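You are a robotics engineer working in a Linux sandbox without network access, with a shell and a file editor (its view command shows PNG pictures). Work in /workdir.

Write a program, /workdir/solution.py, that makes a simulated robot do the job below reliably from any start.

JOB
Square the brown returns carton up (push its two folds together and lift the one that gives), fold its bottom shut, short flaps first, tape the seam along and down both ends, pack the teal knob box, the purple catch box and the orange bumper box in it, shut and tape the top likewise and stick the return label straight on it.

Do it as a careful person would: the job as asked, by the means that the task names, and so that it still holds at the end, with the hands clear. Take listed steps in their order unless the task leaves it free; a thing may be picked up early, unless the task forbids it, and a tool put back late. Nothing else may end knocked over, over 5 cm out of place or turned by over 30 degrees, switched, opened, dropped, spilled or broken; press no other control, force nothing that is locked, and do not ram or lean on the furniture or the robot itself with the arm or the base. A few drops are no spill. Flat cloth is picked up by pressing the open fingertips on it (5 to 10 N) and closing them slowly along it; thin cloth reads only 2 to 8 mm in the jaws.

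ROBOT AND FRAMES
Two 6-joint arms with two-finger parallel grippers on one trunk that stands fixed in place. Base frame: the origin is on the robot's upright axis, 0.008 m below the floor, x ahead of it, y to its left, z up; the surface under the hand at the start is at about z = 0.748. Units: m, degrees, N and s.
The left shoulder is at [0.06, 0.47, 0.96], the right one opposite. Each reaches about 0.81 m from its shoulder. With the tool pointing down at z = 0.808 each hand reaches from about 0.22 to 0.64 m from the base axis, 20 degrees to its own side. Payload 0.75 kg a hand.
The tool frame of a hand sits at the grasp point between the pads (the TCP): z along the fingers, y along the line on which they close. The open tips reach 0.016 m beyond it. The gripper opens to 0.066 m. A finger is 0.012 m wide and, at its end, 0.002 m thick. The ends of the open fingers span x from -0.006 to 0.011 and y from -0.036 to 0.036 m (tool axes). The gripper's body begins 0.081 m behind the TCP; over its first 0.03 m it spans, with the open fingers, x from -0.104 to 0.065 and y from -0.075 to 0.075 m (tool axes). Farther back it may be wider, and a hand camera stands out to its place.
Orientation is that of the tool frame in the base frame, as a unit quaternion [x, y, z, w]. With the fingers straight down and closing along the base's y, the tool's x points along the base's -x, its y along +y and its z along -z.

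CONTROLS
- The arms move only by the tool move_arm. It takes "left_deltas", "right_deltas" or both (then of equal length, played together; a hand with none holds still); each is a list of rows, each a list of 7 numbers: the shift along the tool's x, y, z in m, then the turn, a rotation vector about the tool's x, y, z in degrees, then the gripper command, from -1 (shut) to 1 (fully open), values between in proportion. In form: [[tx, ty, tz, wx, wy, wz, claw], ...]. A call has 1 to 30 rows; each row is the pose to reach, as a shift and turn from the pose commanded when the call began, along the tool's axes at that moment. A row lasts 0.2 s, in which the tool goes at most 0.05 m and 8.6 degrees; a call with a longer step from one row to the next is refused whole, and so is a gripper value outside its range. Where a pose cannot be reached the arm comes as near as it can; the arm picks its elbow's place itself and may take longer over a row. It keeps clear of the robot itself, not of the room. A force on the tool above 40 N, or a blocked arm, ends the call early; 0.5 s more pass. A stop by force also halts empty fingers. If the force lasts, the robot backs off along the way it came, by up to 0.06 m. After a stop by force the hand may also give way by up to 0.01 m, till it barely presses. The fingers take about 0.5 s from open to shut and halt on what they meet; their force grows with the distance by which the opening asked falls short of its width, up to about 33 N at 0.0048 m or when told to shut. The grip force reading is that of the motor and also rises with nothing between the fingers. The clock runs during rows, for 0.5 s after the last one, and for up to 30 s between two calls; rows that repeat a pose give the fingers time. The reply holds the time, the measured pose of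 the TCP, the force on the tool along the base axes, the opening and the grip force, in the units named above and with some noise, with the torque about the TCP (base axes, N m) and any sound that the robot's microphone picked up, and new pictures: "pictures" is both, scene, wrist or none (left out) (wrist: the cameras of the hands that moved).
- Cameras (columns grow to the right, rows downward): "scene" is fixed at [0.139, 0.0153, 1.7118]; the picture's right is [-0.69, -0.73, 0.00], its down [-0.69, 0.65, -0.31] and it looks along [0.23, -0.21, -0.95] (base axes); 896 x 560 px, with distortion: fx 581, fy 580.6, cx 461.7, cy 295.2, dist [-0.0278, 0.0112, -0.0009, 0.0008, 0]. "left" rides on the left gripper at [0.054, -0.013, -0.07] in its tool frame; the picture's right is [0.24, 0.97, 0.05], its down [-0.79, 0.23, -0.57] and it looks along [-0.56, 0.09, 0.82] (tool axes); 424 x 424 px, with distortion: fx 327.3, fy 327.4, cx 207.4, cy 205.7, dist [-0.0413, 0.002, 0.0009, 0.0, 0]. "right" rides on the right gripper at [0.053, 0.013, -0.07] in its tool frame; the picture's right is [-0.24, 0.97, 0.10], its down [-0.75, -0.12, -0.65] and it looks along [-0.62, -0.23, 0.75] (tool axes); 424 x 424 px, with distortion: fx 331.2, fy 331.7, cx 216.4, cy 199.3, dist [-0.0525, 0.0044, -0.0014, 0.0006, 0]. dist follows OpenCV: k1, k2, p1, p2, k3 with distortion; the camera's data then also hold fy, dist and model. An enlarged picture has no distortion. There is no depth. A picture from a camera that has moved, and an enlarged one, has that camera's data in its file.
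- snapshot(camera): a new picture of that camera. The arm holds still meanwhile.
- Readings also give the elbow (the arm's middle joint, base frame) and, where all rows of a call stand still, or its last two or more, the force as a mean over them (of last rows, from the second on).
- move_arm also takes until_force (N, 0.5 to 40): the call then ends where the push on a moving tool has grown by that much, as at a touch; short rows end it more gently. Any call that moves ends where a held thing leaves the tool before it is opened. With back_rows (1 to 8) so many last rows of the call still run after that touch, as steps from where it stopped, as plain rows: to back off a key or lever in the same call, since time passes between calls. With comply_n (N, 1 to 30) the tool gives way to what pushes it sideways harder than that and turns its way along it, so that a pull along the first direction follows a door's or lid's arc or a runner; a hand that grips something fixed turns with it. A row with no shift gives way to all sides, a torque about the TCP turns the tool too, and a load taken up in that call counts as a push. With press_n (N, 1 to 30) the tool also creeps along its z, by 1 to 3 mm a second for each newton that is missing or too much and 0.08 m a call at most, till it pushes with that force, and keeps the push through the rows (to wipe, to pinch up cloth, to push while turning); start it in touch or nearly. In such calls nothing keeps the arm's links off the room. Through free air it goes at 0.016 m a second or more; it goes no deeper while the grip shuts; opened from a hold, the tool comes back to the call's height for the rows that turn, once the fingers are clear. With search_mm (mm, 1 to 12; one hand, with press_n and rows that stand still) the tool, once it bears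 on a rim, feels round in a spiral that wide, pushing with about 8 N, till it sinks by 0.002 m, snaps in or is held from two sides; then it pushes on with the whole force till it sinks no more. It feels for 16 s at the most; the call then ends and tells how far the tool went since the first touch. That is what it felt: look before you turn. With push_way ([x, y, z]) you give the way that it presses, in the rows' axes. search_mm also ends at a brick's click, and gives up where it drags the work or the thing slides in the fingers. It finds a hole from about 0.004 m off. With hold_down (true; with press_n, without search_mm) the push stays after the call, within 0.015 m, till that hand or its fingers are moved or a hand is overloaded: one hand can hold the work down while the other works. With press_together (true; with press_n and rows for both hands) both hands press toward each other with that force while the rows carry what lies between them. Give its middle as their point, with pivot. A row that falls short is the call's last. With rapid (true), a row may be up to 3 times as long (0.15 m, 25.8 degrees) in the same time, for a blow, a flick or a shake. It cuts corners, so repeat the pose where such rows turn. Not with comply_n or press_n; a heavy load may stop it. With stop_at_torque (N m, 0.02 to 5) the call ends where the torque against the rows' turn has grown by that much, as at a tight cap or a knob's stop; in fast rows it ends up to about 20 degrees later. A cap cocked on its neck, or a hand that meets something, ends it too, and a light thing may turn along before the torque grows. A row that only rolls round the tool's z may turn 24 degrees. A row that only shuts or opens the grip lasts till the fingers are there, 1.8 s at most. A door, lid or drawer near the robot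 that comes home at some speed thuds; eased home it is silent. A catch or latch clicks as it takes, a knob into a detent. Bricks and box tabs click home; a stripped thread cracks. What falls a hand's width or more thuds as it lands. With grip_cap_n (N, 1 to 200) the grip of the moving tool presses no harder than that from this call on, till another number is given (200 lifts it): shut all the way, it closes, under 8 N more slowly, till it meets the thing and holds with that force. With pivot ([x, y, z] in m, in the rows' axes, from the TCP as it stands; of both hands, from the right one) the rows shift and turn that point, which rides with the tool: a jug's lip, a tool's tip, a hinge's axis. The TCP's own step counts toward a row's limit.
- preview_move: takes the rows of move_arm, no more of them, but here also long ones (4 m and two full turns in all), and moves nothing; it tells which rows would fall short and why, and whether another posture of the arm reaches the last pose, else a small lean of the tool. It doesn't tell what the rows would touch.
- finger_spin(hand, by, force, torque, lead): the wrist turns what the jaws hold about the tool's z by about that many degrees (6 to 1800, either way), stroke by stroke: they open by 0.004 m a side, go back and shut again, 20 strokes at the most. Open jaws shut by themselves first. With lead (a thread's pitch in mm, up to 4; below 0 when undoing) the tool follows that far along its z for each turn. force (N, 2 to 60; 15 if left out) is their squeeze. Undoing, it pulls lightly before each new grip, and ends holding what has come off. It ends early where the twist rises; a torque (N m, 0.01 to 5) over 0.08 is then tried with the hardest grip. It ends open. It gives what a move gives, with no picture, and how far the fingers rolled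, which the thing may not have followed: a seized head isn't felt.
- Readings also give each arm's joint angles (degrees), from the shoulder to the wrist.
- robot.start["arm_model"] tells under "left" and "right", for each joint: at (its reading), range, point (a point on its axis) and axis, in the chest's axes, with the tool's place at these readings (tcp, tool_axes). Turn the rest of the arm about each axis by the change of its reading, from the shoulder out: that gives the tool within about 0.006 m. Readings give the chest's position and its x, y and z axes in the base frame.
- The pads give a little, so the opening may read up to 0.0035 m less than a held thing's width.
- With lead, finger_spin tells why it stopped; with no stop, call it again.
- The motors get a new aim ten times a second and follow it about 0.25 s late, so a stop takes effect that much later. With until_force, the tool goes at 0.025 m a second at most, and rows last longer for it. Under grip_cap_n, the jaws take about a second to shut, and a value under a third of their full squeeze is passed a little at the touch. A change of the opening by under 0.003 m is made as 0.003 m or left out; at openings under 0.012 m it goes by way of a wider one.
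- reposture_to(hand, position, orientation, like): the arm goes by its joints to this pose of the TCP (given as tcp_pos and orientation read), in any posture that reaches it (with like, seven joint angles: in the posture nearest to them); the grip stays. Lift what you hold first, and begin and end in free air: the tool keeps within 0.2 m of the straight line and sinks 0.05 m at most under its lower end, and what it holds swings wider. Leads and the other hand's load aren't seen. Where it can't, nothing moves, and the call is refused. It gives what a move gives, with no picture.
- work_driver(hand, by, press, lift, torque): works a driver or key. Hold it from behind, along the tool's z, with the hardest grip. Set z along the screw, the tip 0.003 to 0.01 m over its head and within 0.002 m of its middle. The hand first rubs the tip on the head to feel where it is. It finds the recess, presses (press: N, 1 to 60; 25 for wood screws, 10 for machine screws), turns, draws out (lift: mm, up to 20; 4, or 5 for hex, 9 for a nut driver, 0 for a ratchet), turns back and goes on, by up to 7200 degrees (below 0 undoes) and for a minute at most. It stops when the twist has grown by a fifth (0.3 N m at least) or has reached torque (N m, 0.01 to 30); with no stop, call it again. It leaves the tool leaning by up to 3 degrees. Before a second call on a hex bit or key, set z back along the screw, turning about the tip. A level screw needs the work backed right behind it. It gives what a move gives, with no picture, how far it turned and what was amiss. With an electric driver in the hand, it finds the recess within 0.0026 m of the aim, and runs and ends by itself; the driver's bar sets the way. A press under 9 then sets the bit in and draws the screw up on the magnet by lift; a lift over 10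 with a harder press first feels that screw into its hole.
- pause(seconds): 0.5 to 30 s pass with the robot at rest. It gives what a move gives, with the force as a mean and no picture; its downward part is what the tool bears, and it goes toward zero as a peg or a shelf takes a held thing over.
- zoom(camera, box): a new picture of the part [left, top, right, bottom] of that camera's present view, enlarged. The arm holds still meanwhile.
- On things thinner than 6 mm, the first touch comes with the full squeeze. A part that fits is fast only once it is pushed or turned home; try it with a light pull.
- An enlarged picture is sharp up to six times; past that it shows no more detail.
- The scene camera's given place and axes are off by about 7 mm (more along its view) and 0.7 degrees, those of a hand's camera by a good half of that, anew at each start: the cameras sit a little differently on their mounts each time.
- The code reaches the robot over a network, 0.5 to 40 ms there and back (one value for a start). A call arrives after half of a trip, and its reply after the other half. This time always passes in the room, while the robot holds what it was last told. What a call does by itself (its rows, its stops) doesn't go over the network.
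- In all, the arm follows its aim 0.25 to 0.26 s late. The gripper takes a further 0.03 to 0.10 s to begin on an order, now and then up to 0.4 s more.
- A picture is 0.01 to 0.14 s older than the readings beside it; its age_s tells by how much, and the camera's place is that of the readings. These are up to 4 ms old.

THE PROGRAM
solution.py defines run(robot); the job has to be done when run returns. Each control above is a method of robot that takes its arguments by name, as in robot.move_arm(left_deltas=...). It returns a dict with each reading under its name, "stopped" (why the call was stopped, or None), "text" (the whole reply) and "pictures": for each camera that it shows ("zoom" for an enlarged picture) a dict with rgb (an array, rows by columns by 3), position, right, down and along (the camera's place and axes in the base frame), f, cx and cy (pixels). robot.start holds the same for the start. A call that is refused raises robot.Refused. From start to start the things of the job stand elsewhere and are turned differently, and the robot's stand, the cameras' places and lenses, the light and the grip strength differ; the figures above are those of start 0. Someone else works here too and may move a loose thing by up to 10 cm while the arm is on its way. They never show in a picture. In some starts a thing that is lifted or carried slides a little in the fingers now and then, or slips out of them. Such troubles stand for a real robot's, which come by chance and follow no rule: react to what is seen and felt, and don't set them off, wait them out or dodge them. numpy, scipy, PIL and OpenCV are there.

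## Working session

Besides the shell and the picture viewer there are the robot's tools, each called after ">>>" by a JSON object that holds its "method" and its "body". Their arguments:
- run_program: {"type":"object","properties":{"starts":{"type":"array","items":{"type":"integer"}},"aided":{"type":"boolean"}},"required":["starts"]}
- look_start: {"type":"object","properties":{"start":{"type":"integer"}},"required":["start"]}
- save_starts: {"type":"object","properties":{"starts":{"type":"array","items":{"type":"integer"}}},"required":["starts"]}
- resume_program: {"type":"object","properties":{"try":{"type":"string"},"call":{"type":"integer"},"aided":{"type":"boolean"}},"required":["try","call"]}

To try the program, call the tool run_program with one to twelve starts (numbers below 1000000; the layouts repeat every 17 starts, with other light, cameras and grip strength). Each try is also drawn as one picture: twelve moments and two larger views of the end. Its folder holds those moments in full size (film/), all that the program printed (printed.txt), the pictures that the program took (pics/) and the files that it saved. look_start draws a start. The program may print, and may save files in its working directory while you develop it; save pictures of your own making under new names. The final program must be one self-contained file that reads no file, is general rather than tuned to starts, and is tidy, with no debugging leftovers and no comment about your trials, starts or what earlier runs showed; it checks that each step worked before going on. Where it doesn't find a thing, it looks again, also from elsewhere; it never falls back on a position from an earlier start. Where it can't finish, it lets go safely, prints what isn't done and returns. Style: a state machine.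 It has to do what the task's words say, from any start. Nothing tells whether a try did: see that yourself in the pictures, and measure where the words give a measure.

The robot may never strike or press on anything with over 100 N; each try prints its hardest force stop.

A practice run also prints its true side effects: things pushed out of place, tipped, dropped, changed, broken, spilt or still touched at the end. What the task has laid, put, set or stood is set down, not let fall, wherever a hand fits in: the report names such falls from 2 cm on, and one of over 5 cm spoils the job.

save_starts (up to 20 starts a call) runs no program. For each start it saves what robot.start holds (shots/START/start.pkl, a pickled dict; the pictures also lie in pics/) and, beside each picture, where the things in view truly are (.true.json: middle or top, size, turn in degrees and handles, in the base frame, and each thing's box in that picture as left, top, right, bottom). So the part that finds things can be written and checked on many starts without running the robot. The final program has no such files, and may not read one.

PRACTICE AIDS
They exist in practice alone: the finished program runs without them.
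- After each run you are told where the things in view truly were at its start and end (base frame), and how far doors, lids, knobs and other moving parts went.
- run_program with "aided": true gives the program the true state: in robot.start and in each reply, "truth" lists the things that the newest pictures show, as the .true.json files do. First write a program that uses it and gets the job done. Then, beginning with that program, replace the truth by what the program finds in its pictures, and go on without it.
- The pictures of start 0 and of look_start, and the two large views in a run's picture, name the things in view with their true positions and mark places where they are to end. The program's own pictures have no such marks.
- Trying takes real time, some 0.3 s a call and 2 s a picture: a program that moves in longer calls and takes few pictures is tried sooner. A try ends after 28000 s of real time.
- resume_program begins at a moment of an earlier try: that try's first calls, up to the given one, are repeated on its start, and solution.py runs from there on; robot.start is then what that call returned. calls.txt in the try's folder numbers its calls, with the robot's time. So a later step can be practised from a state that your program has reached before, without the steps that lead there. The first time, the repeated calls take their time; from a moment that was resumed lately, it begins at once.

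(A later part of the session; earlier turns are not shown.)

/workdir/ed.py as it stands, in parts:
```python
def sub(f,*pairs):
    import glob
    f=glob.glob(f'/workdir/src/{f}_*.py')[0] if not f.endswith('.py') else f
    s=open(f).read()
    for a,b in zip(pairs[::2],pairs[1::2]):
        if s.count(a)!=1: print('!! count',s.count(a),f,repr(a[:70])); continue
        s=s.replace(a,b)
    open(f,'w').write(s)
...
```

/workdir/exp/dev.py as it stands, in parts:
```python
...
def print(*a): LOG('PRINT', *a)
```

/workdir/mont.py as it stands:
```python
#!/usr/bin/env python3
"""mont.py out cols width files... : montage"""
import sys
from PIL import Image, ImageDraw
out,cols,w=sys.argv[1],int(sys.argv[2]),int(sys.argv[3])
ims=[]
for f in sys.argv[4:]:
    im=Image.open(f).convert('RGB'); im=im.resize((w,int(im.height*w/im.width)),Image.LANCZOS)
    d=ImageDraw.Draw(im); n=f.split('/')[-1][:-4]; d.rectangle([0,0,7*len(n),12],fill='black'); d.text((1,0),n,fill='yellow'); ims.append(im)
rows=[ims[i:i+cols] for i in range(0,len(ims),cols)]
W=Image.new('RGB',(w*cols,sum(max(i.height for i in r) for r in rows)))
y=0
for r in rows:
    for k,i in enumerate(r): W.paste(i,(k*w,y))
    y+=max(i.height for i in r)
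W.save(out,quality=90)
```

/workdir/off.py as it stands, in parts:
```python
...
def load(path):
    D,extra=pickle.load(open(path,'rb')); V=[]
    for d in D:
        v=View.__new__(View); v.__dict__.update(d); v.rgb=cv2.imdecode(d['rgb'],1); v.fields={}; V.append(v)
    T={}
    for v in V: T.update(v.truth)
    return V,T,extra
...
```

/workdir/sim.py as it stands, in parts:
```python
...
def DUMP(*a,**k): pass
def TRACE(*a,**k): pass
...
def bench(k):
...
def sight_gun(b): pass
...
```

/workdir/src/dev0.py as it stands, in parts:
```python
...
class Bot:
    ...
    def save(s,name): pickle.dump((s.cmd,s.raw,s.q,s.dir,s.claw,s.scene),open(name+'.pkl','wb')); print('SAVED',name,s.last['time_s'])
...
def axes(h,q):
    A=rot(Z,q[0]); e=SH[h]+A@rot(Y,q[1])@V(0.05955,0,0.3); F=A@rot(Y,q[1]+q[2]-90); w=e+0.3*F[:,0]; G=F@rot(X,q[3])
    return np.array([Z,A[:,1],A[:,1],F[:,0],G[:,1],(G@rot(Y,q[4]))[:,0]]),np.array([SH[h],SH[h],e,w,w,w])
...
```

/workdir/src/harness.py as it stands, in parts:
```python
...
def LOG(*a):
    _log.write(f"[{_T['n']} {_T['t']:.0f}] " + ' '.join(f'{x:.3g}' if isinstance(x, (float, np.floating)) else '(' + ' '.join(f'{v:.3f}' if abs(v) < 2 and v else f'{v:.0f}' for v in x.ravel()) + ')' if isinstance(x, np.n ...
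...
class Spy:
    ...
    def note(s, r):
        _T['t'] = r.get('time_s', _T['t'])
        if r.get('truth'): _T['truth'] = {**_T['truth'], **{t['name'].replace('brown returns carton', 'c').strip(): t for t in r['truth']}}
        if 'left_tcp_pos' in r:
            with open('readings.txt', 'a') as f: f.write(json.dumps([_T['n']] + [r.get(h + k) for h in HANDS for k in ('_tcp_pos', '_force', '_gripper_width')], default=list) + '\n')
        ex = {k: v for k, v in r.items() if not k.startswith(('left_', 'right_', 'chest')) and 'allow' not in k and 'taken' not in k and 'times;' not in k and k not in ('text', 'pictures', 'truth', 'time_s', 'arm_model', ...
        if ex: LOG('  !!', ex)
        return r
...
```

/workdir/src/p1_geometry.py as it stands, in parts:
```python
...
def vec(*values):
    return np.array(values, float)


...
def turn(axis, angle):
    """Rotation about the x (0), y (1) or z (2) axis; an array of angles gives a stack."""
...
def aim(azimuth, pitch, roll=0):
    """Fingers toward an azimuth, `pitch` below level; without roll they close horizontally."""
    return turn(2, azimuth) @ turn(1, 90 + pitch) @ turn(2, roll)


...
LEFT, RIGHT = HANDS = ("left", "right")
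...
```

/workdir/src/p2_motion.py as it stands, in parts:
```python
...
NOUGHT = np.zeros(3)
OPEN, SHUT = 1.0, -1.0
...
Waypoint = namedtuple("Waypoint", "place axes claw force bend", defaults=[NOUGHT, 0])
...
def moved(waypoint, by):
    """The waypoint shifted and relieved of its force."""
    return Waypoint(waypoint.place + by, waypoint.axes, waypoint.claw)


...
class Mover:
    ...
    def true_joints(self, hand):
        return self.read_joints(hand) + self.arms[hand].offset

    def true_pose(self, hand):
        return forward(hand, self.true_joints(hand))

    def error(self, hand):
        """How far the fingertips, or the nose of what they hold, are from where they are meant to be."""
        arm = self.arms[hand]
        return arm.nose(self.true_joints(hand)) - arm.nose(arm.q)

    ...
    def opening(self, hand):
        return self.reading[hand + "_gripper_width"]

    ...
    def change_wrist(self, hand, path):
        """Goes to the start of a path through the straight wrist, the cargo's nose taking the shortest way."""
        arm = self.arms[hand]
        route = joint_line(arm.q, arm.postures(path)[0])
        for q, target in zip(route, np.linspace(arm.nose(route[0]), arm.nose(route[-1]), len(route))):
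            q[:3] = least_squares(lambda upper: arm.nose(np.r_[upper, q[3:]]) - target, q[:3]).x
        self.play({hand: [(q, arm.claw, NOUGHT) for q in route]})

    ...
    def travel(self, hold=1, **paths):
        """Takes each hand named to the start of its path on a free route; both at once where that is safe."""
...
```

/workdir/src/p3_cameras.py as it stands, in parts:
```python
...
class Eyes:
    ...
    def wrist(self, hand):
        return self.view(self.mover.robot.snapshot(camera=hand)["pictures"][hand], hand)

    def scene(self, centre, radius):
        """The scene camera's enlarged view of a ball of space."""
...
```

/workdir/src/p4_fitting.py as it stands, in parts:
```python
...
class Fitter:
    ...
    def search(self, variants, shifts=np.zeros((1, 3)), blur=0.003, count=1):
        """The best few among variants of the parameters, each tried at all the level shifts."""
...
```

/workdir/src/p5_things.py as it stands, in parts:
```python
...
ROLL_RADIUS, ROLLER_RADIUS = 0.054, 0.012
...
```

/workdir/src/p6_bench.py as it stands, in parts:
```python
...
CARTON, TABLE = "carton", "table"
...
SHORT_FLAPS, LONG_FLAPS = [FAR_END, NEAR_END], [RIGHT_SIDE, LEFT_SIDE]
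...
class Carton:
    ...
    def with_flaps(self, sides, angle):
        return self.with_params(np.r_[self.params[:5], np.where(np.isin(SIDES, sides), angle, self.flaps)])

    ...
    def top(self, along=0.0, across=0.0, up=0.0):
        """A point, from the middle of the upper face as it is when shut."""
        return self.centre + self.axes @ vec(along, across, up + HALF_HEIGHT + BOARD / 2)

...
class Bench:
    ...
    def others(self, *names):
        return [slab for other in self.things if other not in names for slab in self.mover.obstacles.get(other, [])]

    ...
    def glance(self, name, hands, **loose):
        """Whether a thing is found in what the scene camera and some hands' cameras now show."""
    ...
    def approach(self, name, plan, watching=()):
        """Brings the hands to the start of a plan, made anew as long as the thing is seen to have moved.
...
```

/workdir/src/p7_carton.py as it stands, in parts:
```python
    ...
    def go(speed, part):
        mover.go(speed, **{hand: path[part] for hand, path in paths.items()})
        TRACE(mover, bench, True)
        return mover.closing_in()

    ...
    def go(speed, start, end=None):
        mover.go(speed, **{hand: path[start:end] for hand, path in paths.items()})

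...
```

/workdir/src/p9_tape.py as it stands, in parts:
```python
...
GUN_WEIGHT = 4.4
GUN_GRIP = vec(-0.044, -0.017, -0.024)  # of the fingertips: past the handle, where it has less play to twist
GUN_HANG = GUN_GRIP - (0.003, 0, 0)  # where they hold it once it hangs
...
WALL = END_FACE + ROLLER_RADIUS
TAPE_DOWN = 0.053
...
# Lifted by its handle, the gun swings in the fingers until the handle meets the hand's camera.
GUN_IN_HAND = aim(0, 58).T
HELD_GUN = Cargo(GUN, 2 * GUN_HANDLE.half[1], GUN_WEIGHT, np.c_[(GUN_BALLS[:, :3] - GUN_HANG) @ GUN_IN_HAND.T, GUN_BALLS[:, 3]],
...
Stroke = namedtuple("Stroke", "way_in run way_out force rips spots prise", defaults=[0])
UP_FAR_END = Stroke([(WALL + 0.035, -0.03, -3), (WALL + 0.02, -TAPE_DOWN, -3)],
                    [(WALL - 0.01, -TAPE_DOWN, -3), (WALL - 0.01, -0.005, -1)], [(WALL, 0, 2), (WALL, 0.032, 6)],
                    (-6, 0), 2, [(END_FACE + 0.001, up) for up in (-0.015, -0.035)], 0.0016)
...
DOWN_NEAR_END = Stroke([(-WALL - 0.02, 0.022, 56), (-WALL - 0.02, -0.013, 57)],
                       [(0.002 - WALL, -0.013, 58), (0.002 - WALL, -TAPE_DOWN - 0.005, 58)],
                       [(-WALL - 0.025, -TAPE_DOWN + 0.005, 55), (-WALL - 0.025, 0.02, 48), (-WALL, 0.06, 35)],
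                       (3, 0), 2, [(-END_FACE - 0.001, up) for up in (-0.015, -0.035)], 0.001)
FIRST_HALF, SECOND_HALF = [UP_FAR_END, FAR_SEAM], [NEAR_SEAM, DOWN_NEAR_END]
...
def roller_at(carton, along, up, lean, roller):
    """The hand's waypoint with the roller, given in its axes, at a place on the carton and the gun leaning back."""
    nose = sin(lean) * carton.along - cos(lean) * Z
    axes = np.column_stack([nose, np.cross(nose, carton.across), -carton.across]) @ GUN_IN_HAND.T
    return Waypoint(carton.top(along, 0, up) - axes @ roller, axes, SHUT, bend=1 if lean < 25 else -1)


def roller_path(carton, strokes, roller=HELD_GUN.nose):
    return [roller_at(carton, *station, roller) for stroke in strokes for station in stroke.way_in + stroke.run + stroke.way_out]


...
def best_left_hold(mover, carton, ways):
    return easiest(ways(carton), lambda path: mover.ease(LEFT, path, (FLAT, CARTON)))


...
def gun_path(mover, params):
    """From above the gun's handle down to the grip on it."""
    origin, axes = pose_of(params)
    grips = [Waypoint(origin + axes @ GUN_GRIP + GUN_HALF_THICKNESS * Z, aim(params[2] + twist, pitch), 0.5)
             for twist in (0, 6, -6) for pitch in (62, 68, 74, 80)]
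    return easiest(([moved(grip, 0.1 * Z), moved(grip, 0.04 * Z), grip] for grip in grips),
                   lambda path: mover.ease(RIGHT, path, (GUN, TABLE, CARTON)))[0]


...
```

View /workdir/v/a.jpg

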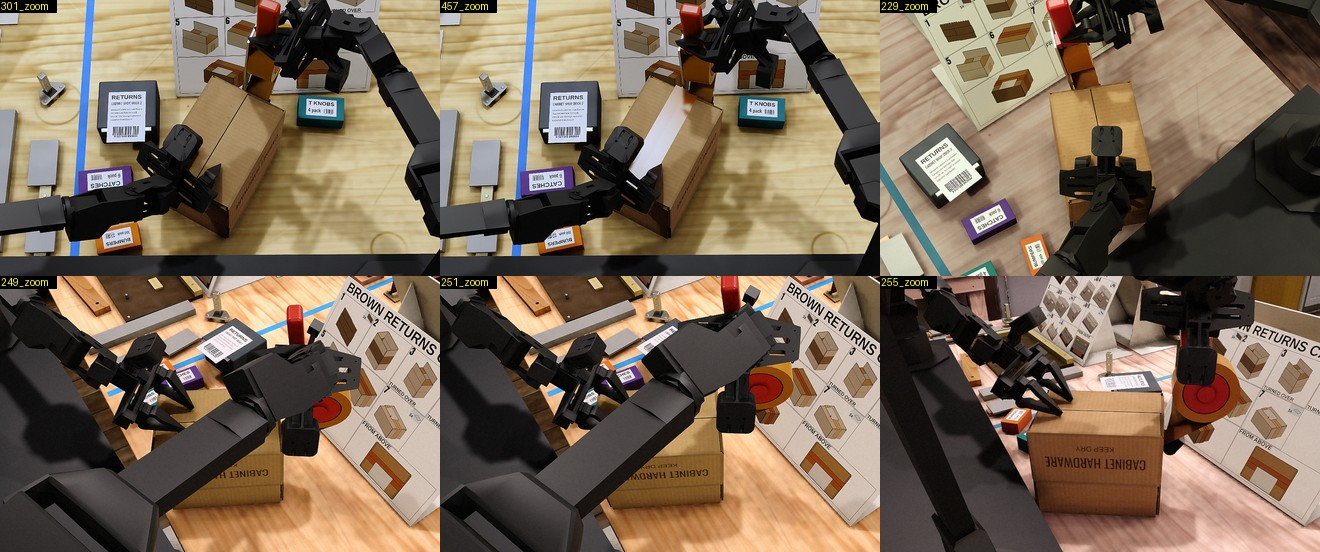

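```bash
cd /workdir && python3 - <<'E'
from PIL import Image
fs=[('runs/090_start236/pics/301_zoom.png',(0.5,0,0.75,0.5)),('runs/090_start236/pics/457_zoom.png',(0.47,0,0.72,0.5)),('runs/089_start204/pics/255_zoom.png',(0.56,0.25,0.88,0.89))]
W=Image.new('RGB',(1260,530))
for i,(f,b) in enumerate(fs):
    im=Image.open(f); w,h=im.size; print(w,h)
    W.paste(im.crop((int(b[0]*w),int(b[1]*h),int(b[2]*w),int(b[3]*h))).resize((420,530),Image.LANCZOS),(420*i,0))
W.save('v/a.jpg',quality=92)
E
```

```text
896 563
896 563
896 563
```

View /workdir/v/a.jpg

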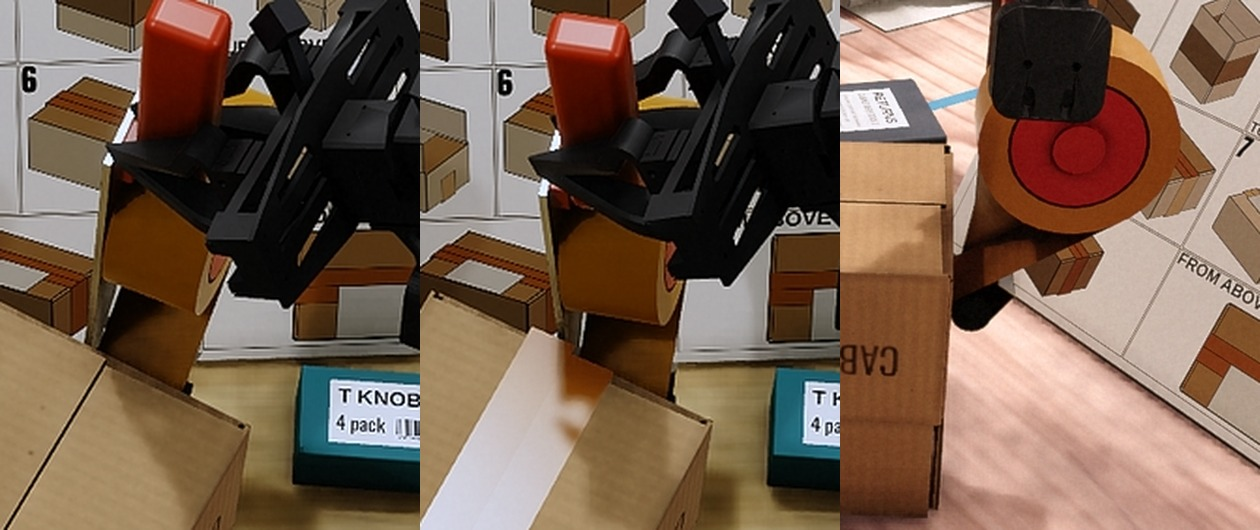

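```bash
cd /workdir && ls runs/089_start215 | grep -v -E "^(look|state)_" ; python3 - <<'E'
import pickle,glob
for r in ('089_start204','089_start220','090_start220'):
  for x in sorted(glob.glob(f'/workdir/runs/{r}/look_*_carton.pkl')):
    out,extra=pickle.load(open(x,'rb'))
    t=out[0]['truth'].get('red tape gun'); c=out[0]['truth'].get('c')
    if t and c and t['tilt']>30 and t['handles'][0][2]-t['centre'][2]<0.08: print(r,x[-14:-11],t['centre'],t['handles'],t['yaw'],t['tilt'],c['yaw']); break
E
sed -n 1,120p src/p1_geometry.py | grep -n -A8 "^def aim\|^def turn\|^def to_matrix"
```

```text
calls.txt
film
film.png
kp.txt
log.txt
pics
printed.txt
readings.txt
solution.py
089_start204 249 [0.31, -0.186, 1.089] [[0.252, -0.143, 1.151]] -37.0 88 -32.0
089_start220 273 [0.205, -0.024, 1.056] [[0.14, 0.028, 1.102]] -39.0 90 -38.0
090_start220 276 [0.367, -0.153, 1.092] [[0.309, -0.109, 1.154]] -37.0 90 -38.0
64:def turn(axis, angle):
65-    """Rotation about the x (0), y (1) or z (2) axis; an array of angles gives a stack."""
66-    i, j = (axis + 1) % 3, (axis + 2) % 3
67-    matrix = np.zeros(np.shape(angle) + (3, 3))
68-    matrix[..., axis, axis] = 1
69-    matrix[..., i, i] = matrix[..., j, j] = cos(angle)
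70-    matrix[..., j, i] = sin(angle)
71-    matrix[..., i, j] = -matrix[..., j, i]
72-    return matrix
--
79:def to_matrix(vector):
80-    return Rotation.from_rotvec(vector, degrees=True).as_matrix()
81-
82-
83-def angle_between(first, second):
84-    return math.degrees(math.acos(np.clip((np.sum(first * second) - 1) / 2, -1, 1)))
85-
86-
87:def aim(azimuth, pitch, roll=0):
88-    """Fingers toward an azimuth, `pitch` below level; without roll they close horizontally."""
89-    return turn(2, azimuth) @ turn(1, 90 + pitch) @ turn(2, roll)
90-
91-
92-def frame(along, closing):
93-    """Fingers along one direction, closing as nearly as possible along another."""
94-    z = unit(along)
95-    y = unit(closing - z * (closing @ z))
```

```bash
cd /workdir && diff <(sed -n '/- taping$/,/^def looks_bare/p' runs/089_start215/solution.py) <(sed -n '/- taping$/,/^def looks_bare/p' src/p9_tape.py) | grep '^<' | cut -c1-170; python3 mont.py v/a.jpg 3 420 $(./PIC 090_236 $(awk '$1>255 && $1<300 && $4=="snapshot"{print $1}' runs/090_start236/calls.txt | head -6))
```

```text
< GUN_GRIP = vec(-0.044, -0.017, -0.014)  # where the fingertips take the handle
< GUN_IN_HAND = aim(0, 51).T
< UP_FAR_END = Stroke([(WALL + 0.035, -0.03, 0), (WALL + 0.02, -TAPE_DOWN, 0)],
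<                     [(WALL - 0.01, -TAPE_DOWN, 0), (WALL - 0.01, -0.007, 2)], [(WALL, 0, 3), (WALL, 0.032, 6)],
<     swung, = fitter.search([vec(0, swing, 0) for swing in range(-10, 11)], blur=0.002)
<              for twist in (0, 6, -6) for pitch in (55, 62, 70, 78)]
<     mover.grip(RIGHT, SHUT, 4, grip_cap_n=200)
< def roll(bench, stroke):
<     """Feels for the carton with the roller and runs it through a stroke; returns how often the tape was heard coming off."""
<     force = stroke.force[0] * carton.along + stroke.force[1] * Z
<             miss = 5 * (stroke.prise - prised) * unit(force) - 0.7 * above * Z
<     return mover.sounds.count("rip")
< 
< def tape_seam(bench, strokes, heard):
<     """Makes the strokes while the left hand holds the carton.
<     Each is struck off their list, and added to `heard` if the tape was heard to take.
<     """
<     mover.travel(right=roller_path(bench.things[CARTON], strokes[:1]))
<     ways = flap_holds if strokes[0] in FIRST_HALF else side_holds
<     for stroke in strokes.copy():
<         if stroke is NEAR_SEAM and ways is flap_holds:
<         rips = roll(bench, stroke)
<         LOG("rips", rips)
<         if rips < stroke.rips:
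<             rips += roll(bench, stroke)
<             LOG("rips", rips)
<         if stroke is FAR_SEAM and not carton.taped:
<             require(rips >= stroke.rips, "the tape has not taken")
<         heard += [strokes.pop(0)] * (rips >= stroke.rips)
< 
< 
```

View /workdir/v/a.jpg

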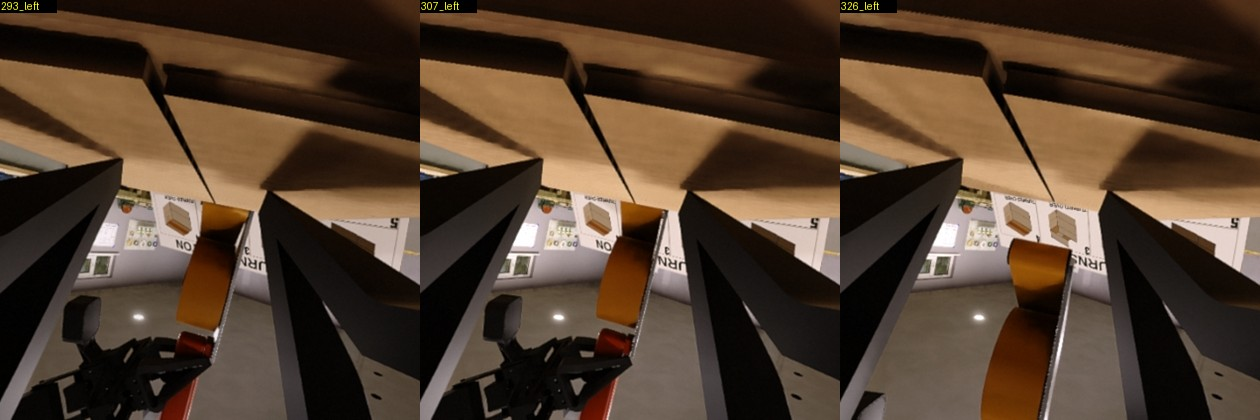

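```bash
cd /workdir && python3 - <<'E'
import re,glob
O={}
for d in sorted(glob.glob('runs/08[79]*')):
    R=[]
    for l in open(d+'/log.txt'):
        if m:=re.search(r'T (\S+) (\S+) ROL (\S+) d (\S+) lean(\S+) t(\S+) w(\S+)',l): R.append(m.groups())
        if (m:=re.search(r'\] rips (\d+)',l)) and len(R)>1:
            a,b=R[-2:]; x=eval(a[2])[0]
            k='FW' if x>118 else 'NW' if x<-118 else 'fs' if int(a[4])<25 else 'ns'
            if abs(eval(a[2])[1])<25: O.setdefault(k,[]).append(' '.join([d[14:],'r'+m[1],*a[1:],'|',b[1],*b[2:]]))
            R=[]
for k in ('fs','ns','NW'):
    print(k); print('\n'.join(x for i,x in enumerate(O[k]) if i%2==0 or ' r0' in x or ' r1 ' in x))
E
```

```text
fs
1 r5 [-2,1,-3] [98,0,13] [3,14,4] 9 92 21.7 | [0,-4,-3] [33,-1,12] [1,16,4] 9 92 21.7
2 r4 [-2,-4,-3] [100,-4,12] [5,11,0] 9 92 21.9 | [-1,-5,-3] [32,-1,12] [6,11,1] 9 92 21.9
4 r4 [-3,-4,-3] [95,-10,12] [0,6,7] 8 90 21.8 | [-1,-5,-3] [26,-8,12] [0,7,7] 8 89 21.8
9 r4 [-2,-1,-3] [97,-10,13] [0,8,8] 8 92 21.8 | [0,-5,-3] [32,-10,12] [1,10,7] 9 91 21.8
204 r4 [-1,0,-3] [106,-4,12] [8,-1,-1] 10 90 21.7 | [1,-4,-3] [40,-5,12] [8,-1,-2] 11 90 21.7
204 r5 [-4,0,-3] [96,-6,13] [5,4,1] 8 91 21.7 | [-2,-3,-3] [31,-3,12] [5,5,0] 9 91 21.7
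210 r5 [0,1,-4] [99,13,13] [3,-13,5] 9 83 21.7 | [3,-3,-3] [34,11,13] [2,-14,4] 10 84 21.7
211 r5 [-2,0,-2] [104,5,12] [6,8,2] 10 91 21.8 | [0,-5,-3] [37,1,12] [5,7,2] 10 90 21.8
216 r5 [-1,1,-5] [94,1,14] [-1,-32,7] 8 78 21.6 | [1,-3,-3] [31,-4,14] [0,-34,6] 9 78 21.6
220 r0 [-4,-4,-3] [96,4,12] [3,-5,8] 8 86 22.0 | [-1,-3,-3] [26,4,13] [1,-6,9] 8 86 21.6
220 r2 [-3,-4,-4] [96,3,12] [2,-4,8] 7 86 21.6 | [-1,-4,-3] [29,5,13] [2,-5,9] 8 85 21.6
ns
1 r7 [-3,1,-5] [30,2,11] [2,14,6] 41 91 21.7 | [0,2,-5] [-106,4,12] [8,13,13] 53 91 22.3
2 r7 [-1,-3,-2] [31,-3,11] [4,12,2] 40 92 21.9 | [-1,0,-1] [-107,5,12] [7,11,6] 52 92 21.9
4 r7 [-1,0,-4] [31,-9,11] [3,4,7] 40 90 21.8 | [1,1,-6] [-104,-8,10] [6,3,11] 53 90 22.1
9 r7 [-1,1,-4] [30,-7,12] [2,9,9] 41 91 21.8 | [0,2,-5] [-106,-8,12] [5,7,12] 54 91 22.0
204 r0 [-2,1,-2] [49,-17,12] [20,-18,2] 44 87 22.2 | [1,1,-5] [-91,-14,11] [21,-16,6] 55 88 22.5
204 r0 [-1,1,-3] [49,-17,11] [19,-16,1] 44 88 22.2 | [0,2,-5] [-91,-16,12] [22,-19,7] 55 88 22.5
204 r7 [-2,1,-4] [33,-3,11] [5,6,6] 42 90 21.7 | [0,2,-4] [-103,-2,11] [9,4,10] 55 91 22.0
204 r7 [-2,2,0] [28,-2,12] [5,1,2] 40 92 21.7 | [-6,2,-6] [-128,-9,-6] [1,-1,0] 46 93 21.7
210 r7 [-2,3,-2] [25,15,12] [0,-13,7] 41 86 21.7 | [2,1,-4] [-108,15,12] [3,-13,10] 54 87 21.9
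211 r7 [-1,0,-5] [33,2,10] [5,5,4] 41 91 21.8 | [2,1,-6] [-100,7,11] [10,5,10] 54 91 22.1
215 r8 [-2,1,0] [29,-1,12] [5,7,2] 41 93 21.9 | [0,1,-2] [-106,-4,13] [10,4,8] 53 92 22.4
220 r7 [-2,3,-3] [24,7,12] [0,-5,10] 40 87 22.0 | [2,1,-6] [-105,8,12] [6,-3,17] 55 90 22.3
NW
1 r2 [-1,-2,2] [-127,-1,-17] [-13,10,-8] 52 92 22.3 | [-2,-2,4] [-125,-1,-60] [-14,9,-10] 52 92 22.6
2 r2 [2,-5,7] [-126,-3,-20] [-8,9,-10] 54 93 22.5 | [3,-1,10] [-125,1,-59] [-8,9,-10] 54 93 22.5
4 r3 [-5,-2,2] [-124,-13,-16] [-8,0,-5] 54 91 22.4 | [-3,-2,3] [-125,-10,-61] [-11,1,-7] 53 91 22.4
9 r3 [-3,-2,2] [-127,-14,-18] [-15,2,-7] 53 91 22.4 | [-3,-2,4] [-126,-13,-60] [-17,3,-9] 52 91 22.9
204 r0 [3,-5,4] [-125,-18,-19] [-4,-18,-19] 52 91 23.0 | [3,-4,3] [-127,-19,-65] [-4,-18,-21] 53 90 23.0
204 r0 [5,-5,6] [-127,-17,-20] [-5,-15,-21] 52 91 23.0 | [6,-5,4] [-126,-15,-67] [-3,-14,-21] 53 90 23.0
204 r3 [0,-4,1] [-125,-9,-18] [-7,0,-7] 54 92 22.2 | [0,-4,3] [-124,-11,-60] [-9,-3,-9] 54 92 22.5
209 r3 [-3,0,9] [-125,-8,-18] [-13,-11,-7] 53 92 22.4 | [-4,0,12] [-124,-7,-60] [-14,-9,-9] 53 92 22.7
210 r4 [-7,-1,5] [-125,-4,-19] [-6,0,-9] 55 91 22.3 | [-6,1,6] [-126,-1,-67] [-9,-1,-12] 53 92 22.5
215 r4 [-9,-1,6] [-126,-14,-1] [-14,6,4] 59 98 22.4 | [-11,-1,4] [-128,-22,-51] [-17,1,5] 59 96 22.1
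216 r3 [-3,-1,1] [-128,-6,-15] [-11,-41,-7] 52 84 22.4 | [-2,-2,3] [-129,-13,-58] [-17,-46,-10] 51 83 22.9
220 r0 [-4,-2,1] [-126,16,-12] [-12,5,-2] 54 90 22.3 | [-2,-3,4] [-125,17,-56] [-16,6,-7] 53 90 22.7
220 r0 [9,-7,3] [-126,14,-13] [-17,6,-8] 54 90 22.7 | [9,-7,2] [-125,14,-56] [-15,5,-6] 55 89 22.7
220 r0 [1,-5,0] [-126,-2,-15] [-10,5,-5] 54 92 22.3 | [1,-4,3] [-127,-1,-57] [-13,4,-7] 54 92 22.7
220 r0 [6,-7,2] [-127,-6,-13] [-13,4,-8] 54 92 22.7 | [7,-6,2] [-127,-2,-57] [-13,5,-8] 55 91 22.7
220 r0 [1,-3,1] [-126,-4,-14] [-12,3,-4] 54 92 22.3 | [1,-3,4] [-127,-2,-56] [-16,4,-8] 53 92 22.7
220 r0 [8,-6,5] [-127,-5,-11] [-15,3,-7] 54 91 22.7 | [8,-6,3] [-127,-4,-58] [-16,4,-8] 54 91 22.7
220 r0 [1,-5,3] [-125,-4,-13] [-9,3,-3] 55 91 22.3 | [1,-3,3] [-127,1,-57] [-12,5,-6] 55 91 22.3
220 r1 [3,-5,3] [-125,1,-11] [-10,5,-4] 55 91 22.3 | [2,-4,3] [-127,0,-59] [-13,4,-6] 54 92 22.3
220 r0 [1,-4,1] [-127,-4,-15] [-12,3,-4] 55 92 22.3 | [1,-4,4] [-126,-4,-56] [-14,2,-6] 54 92 22.7
220 r0 [7,-7,4] [-126,-6,-10] [-14,3,-7] 55 92 22.7 | [8,-6,3] [-126,-4,-56] [-14,2,-7] 55 91 22.7
```

```bash
cd /workdir && cat > _e.py <<'E'
from ed import *
sub('p9',"GUN_GRIP = vec(-0.044, -0.017, -0.024)  # of the fingertips: past the handle, where it has less play to twist","GUN_GRIP = vec(-0.044, -0.017, -0.014)  # where the fingertips take the handle",
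"aim(0, 58).T","aim(0, 51).T","(62, 68, 74, 80)","(55, 62, 70, 78)",
"[(WALL + 0.035, -0.03, -3), (WALL + 0.02, -TAPE_DOWN, -3)]","[(WALL + 0.035, -0.03, 0), (WALL + 0.02, -TAPE_DOWN, 0)]",
"[(WALL - 0.01, -TAPE_DOWN, -3), (WALL - 0.01, -0.005, -1)], [(WALL, 0, 2), (WALL, 0.032, 6)]","[(WALL - 0.01, -TAPE_DOWN, 0), (WALL - 0.01, -0.007, 2)], [(WALL, 0, 3), (WALL, 0.032, 6)]")
E
cat > exp/probe.py <<'E'

def _shots(bench, tag):
    m = bench.mover
    views = [bench.eyes.scene(bench.things[CARTON].top(), 0.3)] + [bench.eyes.wrist(h) for h in HANDS]
    DUMP('gun' + tag, list(map(bench.eyes.correct, views)), pose=m.true_pose(RIGHT), others=bench.others(), w=m.opening(RIGHT), carton=bench.things[CARTON].params, q={h: m.true_joints(h) for h in HANDS})
def _at(bench, st, y=0, twist=0, off=NOUGHT, force=NOUGHT):
    c = bench.things[CARTON]; w = roller_at(c, *st, bench.mover.arms[RIGHT].cargo.nose)
    return Waypoint(w.place + y * c.across + off, w.axes @ turn(2, twist), SHUT, force)
def _press(bench, tag, w, out=None):
    m = bench.mover; m.sounds.clear()
    m.go(0.04, 5, right=([out] if out else []) + [w])
    hit = 'rip' in m.sounds
    LOG('P', tag, 'RIP' if hit else '-', f'w{m.opening(RIGHT) * 1000:.1f}', str(((m.error(RIGHT) @ bench.things[CARTON].axes) * 1000).round().astype(int).tolist()).replace(' ', ''))
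    if hit: TRACE(m, bench, True, bench.things[CARTON].top())
    return hit
def _probe(bench, name, sts, n, ramp):
    m = bench.mover; c = bench.things[CARTON]; n = n @ c.axes.T
    m.go(0.06, right=[_at(bench, sts[0], off=0.018 * n)])
    dz = -m.error(RIGHT) * Z * (n[2] == 0)
    _shots(bench, name + 'free'); TRACE(m, bench, True, c.top())
    for k, (tw, f) in enumerate(ramp):
        if _press(bench, f'{name} tw{tw} f{f}', _at(bench, sts[0], 0, tw, dz, -f * n)): break
    else: TRACE(m, bench, True, c.top())
    _shots(bench, name)
    tw, f = ramp[min(k + 2, len(ramp) - 1)]
    m.go(0.06, right=[_at(bench, sts[0], off=0.018 * n + dz)])
    for st, s in zip(sts[1:], (-1, 1)):
        for y in range(30, -1, -5):
            out = _at(bench, st, s * y / 1000, 0, 0.018 * n + dz)
            hit = _press(bench, f'{name} y{s * y}', _at(bench, st, s * y / 1000, tw, dz, -f * n), out)
            if hit: _shots(bench, name + 'y')
            m.go(0.06, 0, right=[out])
            if hit: break
def tape_seam(bench, taping):
    mover = bench.mover
    mover.travel(right=roller_path(bench.things[CARTON], taping.to_do[:1]))
    hold = bench.approach(CARTON, lambda: {LEFT: best_left_hold(mover, bench.things[CARTON], flap_holds)[0]})[LEFT]
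    sight_gun(bench)
    mover.go(0.05, 2, left=hold)
    bench.rivals = [bench.things[CARTON]]
    bench.note(CARTON, bench.things[CARTON].with_flaps(LONG_FLAPS, 90))
    bench.glance(CARTON, [LEFT])
    _probe(bench, 'FW', [(WALL, u, 0) for u in (-0.05, -0.03, -0.011)], X, [(0, 1), (0, 2.5), (0, 4)] + [(t, 4) for t in range(2, 22, 2)])
    mover.go(0.06, right=[_at(bench, (WALL + 0.02, 0.032, 6)), _at(bench, (0.095, 0.032, 8))])
    bench.glance(CARTON, [LEFT])
    ramp = [(0, f) for f in range(0, 17, 2)]
    _probe(bench, 'fs', [(a, ROLLER_RADIUS, 8) for a in (0.085, 0.047, 0.01)], Z, ramp)
    lifted, hold = moved(hold[-1], 0.04 * Z), best_left_hold(mover, bench.things[CARTON], side_holds)[0]
    mover.go(0.08, left=[lifted, *hold])
    mover.change_wrist(RIGHT, roller_path(bench.things[CARTON], SECOND_HALF, mover.arms[RIGHT].cargo.nose))
    _probe(bench, 'ns', [(a, ROLLER_RADIUS, l) for a, l in ((-0.028, 45), (-0.066, 48), (-0.09, 50))], Z, ramp)
    mover.go(0.06, right=[_at(bench, (-WALL - 0.02, 0.03, 56))])
    _probe(bench, 'NW', [(-WALL, u, 58) for u in (-0.05, -0.03, -0.012)], -X, [(0, 1), (0, 2.5), (0, 4), (0, 5.5)] + [(-t, 5.5) for t in range(2, 20, 2)])
    mover.go(0.06, right=[_at(bench, s) for s in DOWN_NEAR_END.way_out[1:]])
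E
./B RETURN_GUN - exp/probe.py; grep -n "def " src/p3_cameras.py | sed -n 1,40p | tr '\n' ';'; echo; python3 ed.py approach glance others lift free_hands
```

```text
built
9:    def __init__(self, picture, hand=None, read_joints=None, claws=None):;20:    def corrected(self, mount, offset=None):;30:    def project(self, points):;39:    def sees(self, points, slabs=()):;47:def sample(image, pixels):;53:def behind_balls(eye, points, centres, radii):;62:def behind_slabs(eye, points, slabs):;72:def level_grid(low, high, height, step):;78:def plan_view(views, height):;93:def track_features(views):;134:    def __init__(self, mover):;139:    def view(self, picture, hand=None):;144:    def correct(self, view):;152:    def wrist(self, hand):;155:    def scene(self, centre, radius):;164:    def calibrate(self, views):;173:        def split(x):;177:        def intersect(x, weights):;
    def approach(self, name, plan, watching=()):
        """Brings the hands to the start of a plan, made anew as long as the thing is seen to have moved.

        `plan` gives a list of waypoints for each hand; the last such plan is returned.
        A hand that has no part in it is parked, unless it is watching.
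        """
        paths = plan()
        for _ in range(4):
            self.park(self.mover.empty(set(HANDS) - {*paths, *watching}))
            self.mover.travel(hold=2, **paths)
            expected, last_paths = self.things[name].params, paths
            found = self.look(name, self.mover.empty([*paths, *watching])).params
            paths = plan()
            if all(self.mover.arms[hand].ready_for(path) for hand, path in paths.items()):
                return paths
            if alike(found, expected, 0.15):
                return last_paths
        raise Setback(f"the {name} does not stay in one place")

    def glance(self, name, hands, **loose):
        """Whether a thing is found in what the scene camera and some hands' cameras now show."""
        thing = self.things[name]
        views = [self.eyes.scene(self.middle(name), 0.3 if name in (FLAT, CARTON, GUN) else 0.2)]
        self.views = views = views + [self.eyes.wrist(hand) for hand in hands]
        DUMP(name.split()[0], views, thing=thing.params, posture=getattr(thing, "posture", None), taped=getattr(thing, "taped", None), others=self.others(name), loose=loose)
        if name == CARTON:
            thing, support = thing.sighted(views, self.others(name), **loose)
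        else:
            support = thing.find(views, self.table, self.others(name))
        if support:
            self.note(name, thing)
        return support > 0

    def others(self, *names):
        return [slab for other in self.things if other not in names for slab in self.mover.obstacles.get(other, [])]

    def lift(self, hand, cargo, height):
        """Makes sure that a hand has got hold of a thing, and lifts it."""
        self.mover.arms[hand].cargo = cargo
        self.mover.check_hold(hand)
        del self.mover.obstacles[cargo.name]
        start = self.mover.arms[hand].waypoint
        rises = ([moved(start, 0.015 * Z), moved(start, 0.035 * Z + by), moved(start, height * Z + by)]
                 for by in [NOUGHT] + [0.025 * heading(way) for way in range(0, 360, 45) if cargo.name in BOXES])
        self.mover.go(0.08, **{hand: easiest(rises, lambda path: self.mover.ease(hand, path[2:]))[0]})
        self.mover.check_hold(hand)

    def free_hands(self):
        """Sets the carton down, notes what has been dropped, and takes the hands up out of the work."""
        mover = self.mover
        carrying = [hand for hand in HANDS if mover.arms[hand].cargo.name == CARTON and mover.holding(hand)]
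        if carrying:
            mover.let_down(carrying)
        for hand, arm in mover.arms.items():
            mover.anchor(hand)
            name = arm.cargo.name
            if name and not mover.holding(hand):
                if name != CARTON:
                    place, axes = arm.pose
                    self.things[name].params = np.r_[(place + axes @ arm.cargo.centre)[:2], self.things[name].params[2:]]
                arm.cargo = EMPTY
                self.note(name)
            if arm.cargo is EMPTY:
                mover.shift(**{hand: 0.008 * Z})
                mover.grip(hand, OPEN if mover.opening(hand) > 0.001 else SHUT, grip_cap_n=200)
        for hand, arm in mover.arms.items():
            backs = [moved(arm.waypoint, 0.005 * Z - by * arm.pose[1][:, 2] * (arm.cargo is EMPTY)) for by in (0.05, 0.02)]
            rises = [[back, moved(back, up * Z)] for back in backs for up in (0.01, 0.03, 0.07, 0.12, 0.17)]
            if mover.clearance(hand, arm.q) < SAFE_GAP:
                mover.go(0.08, **{hand: easiest(rises, lambda path: mover.ease(hand, path[1:]))[0]})
```

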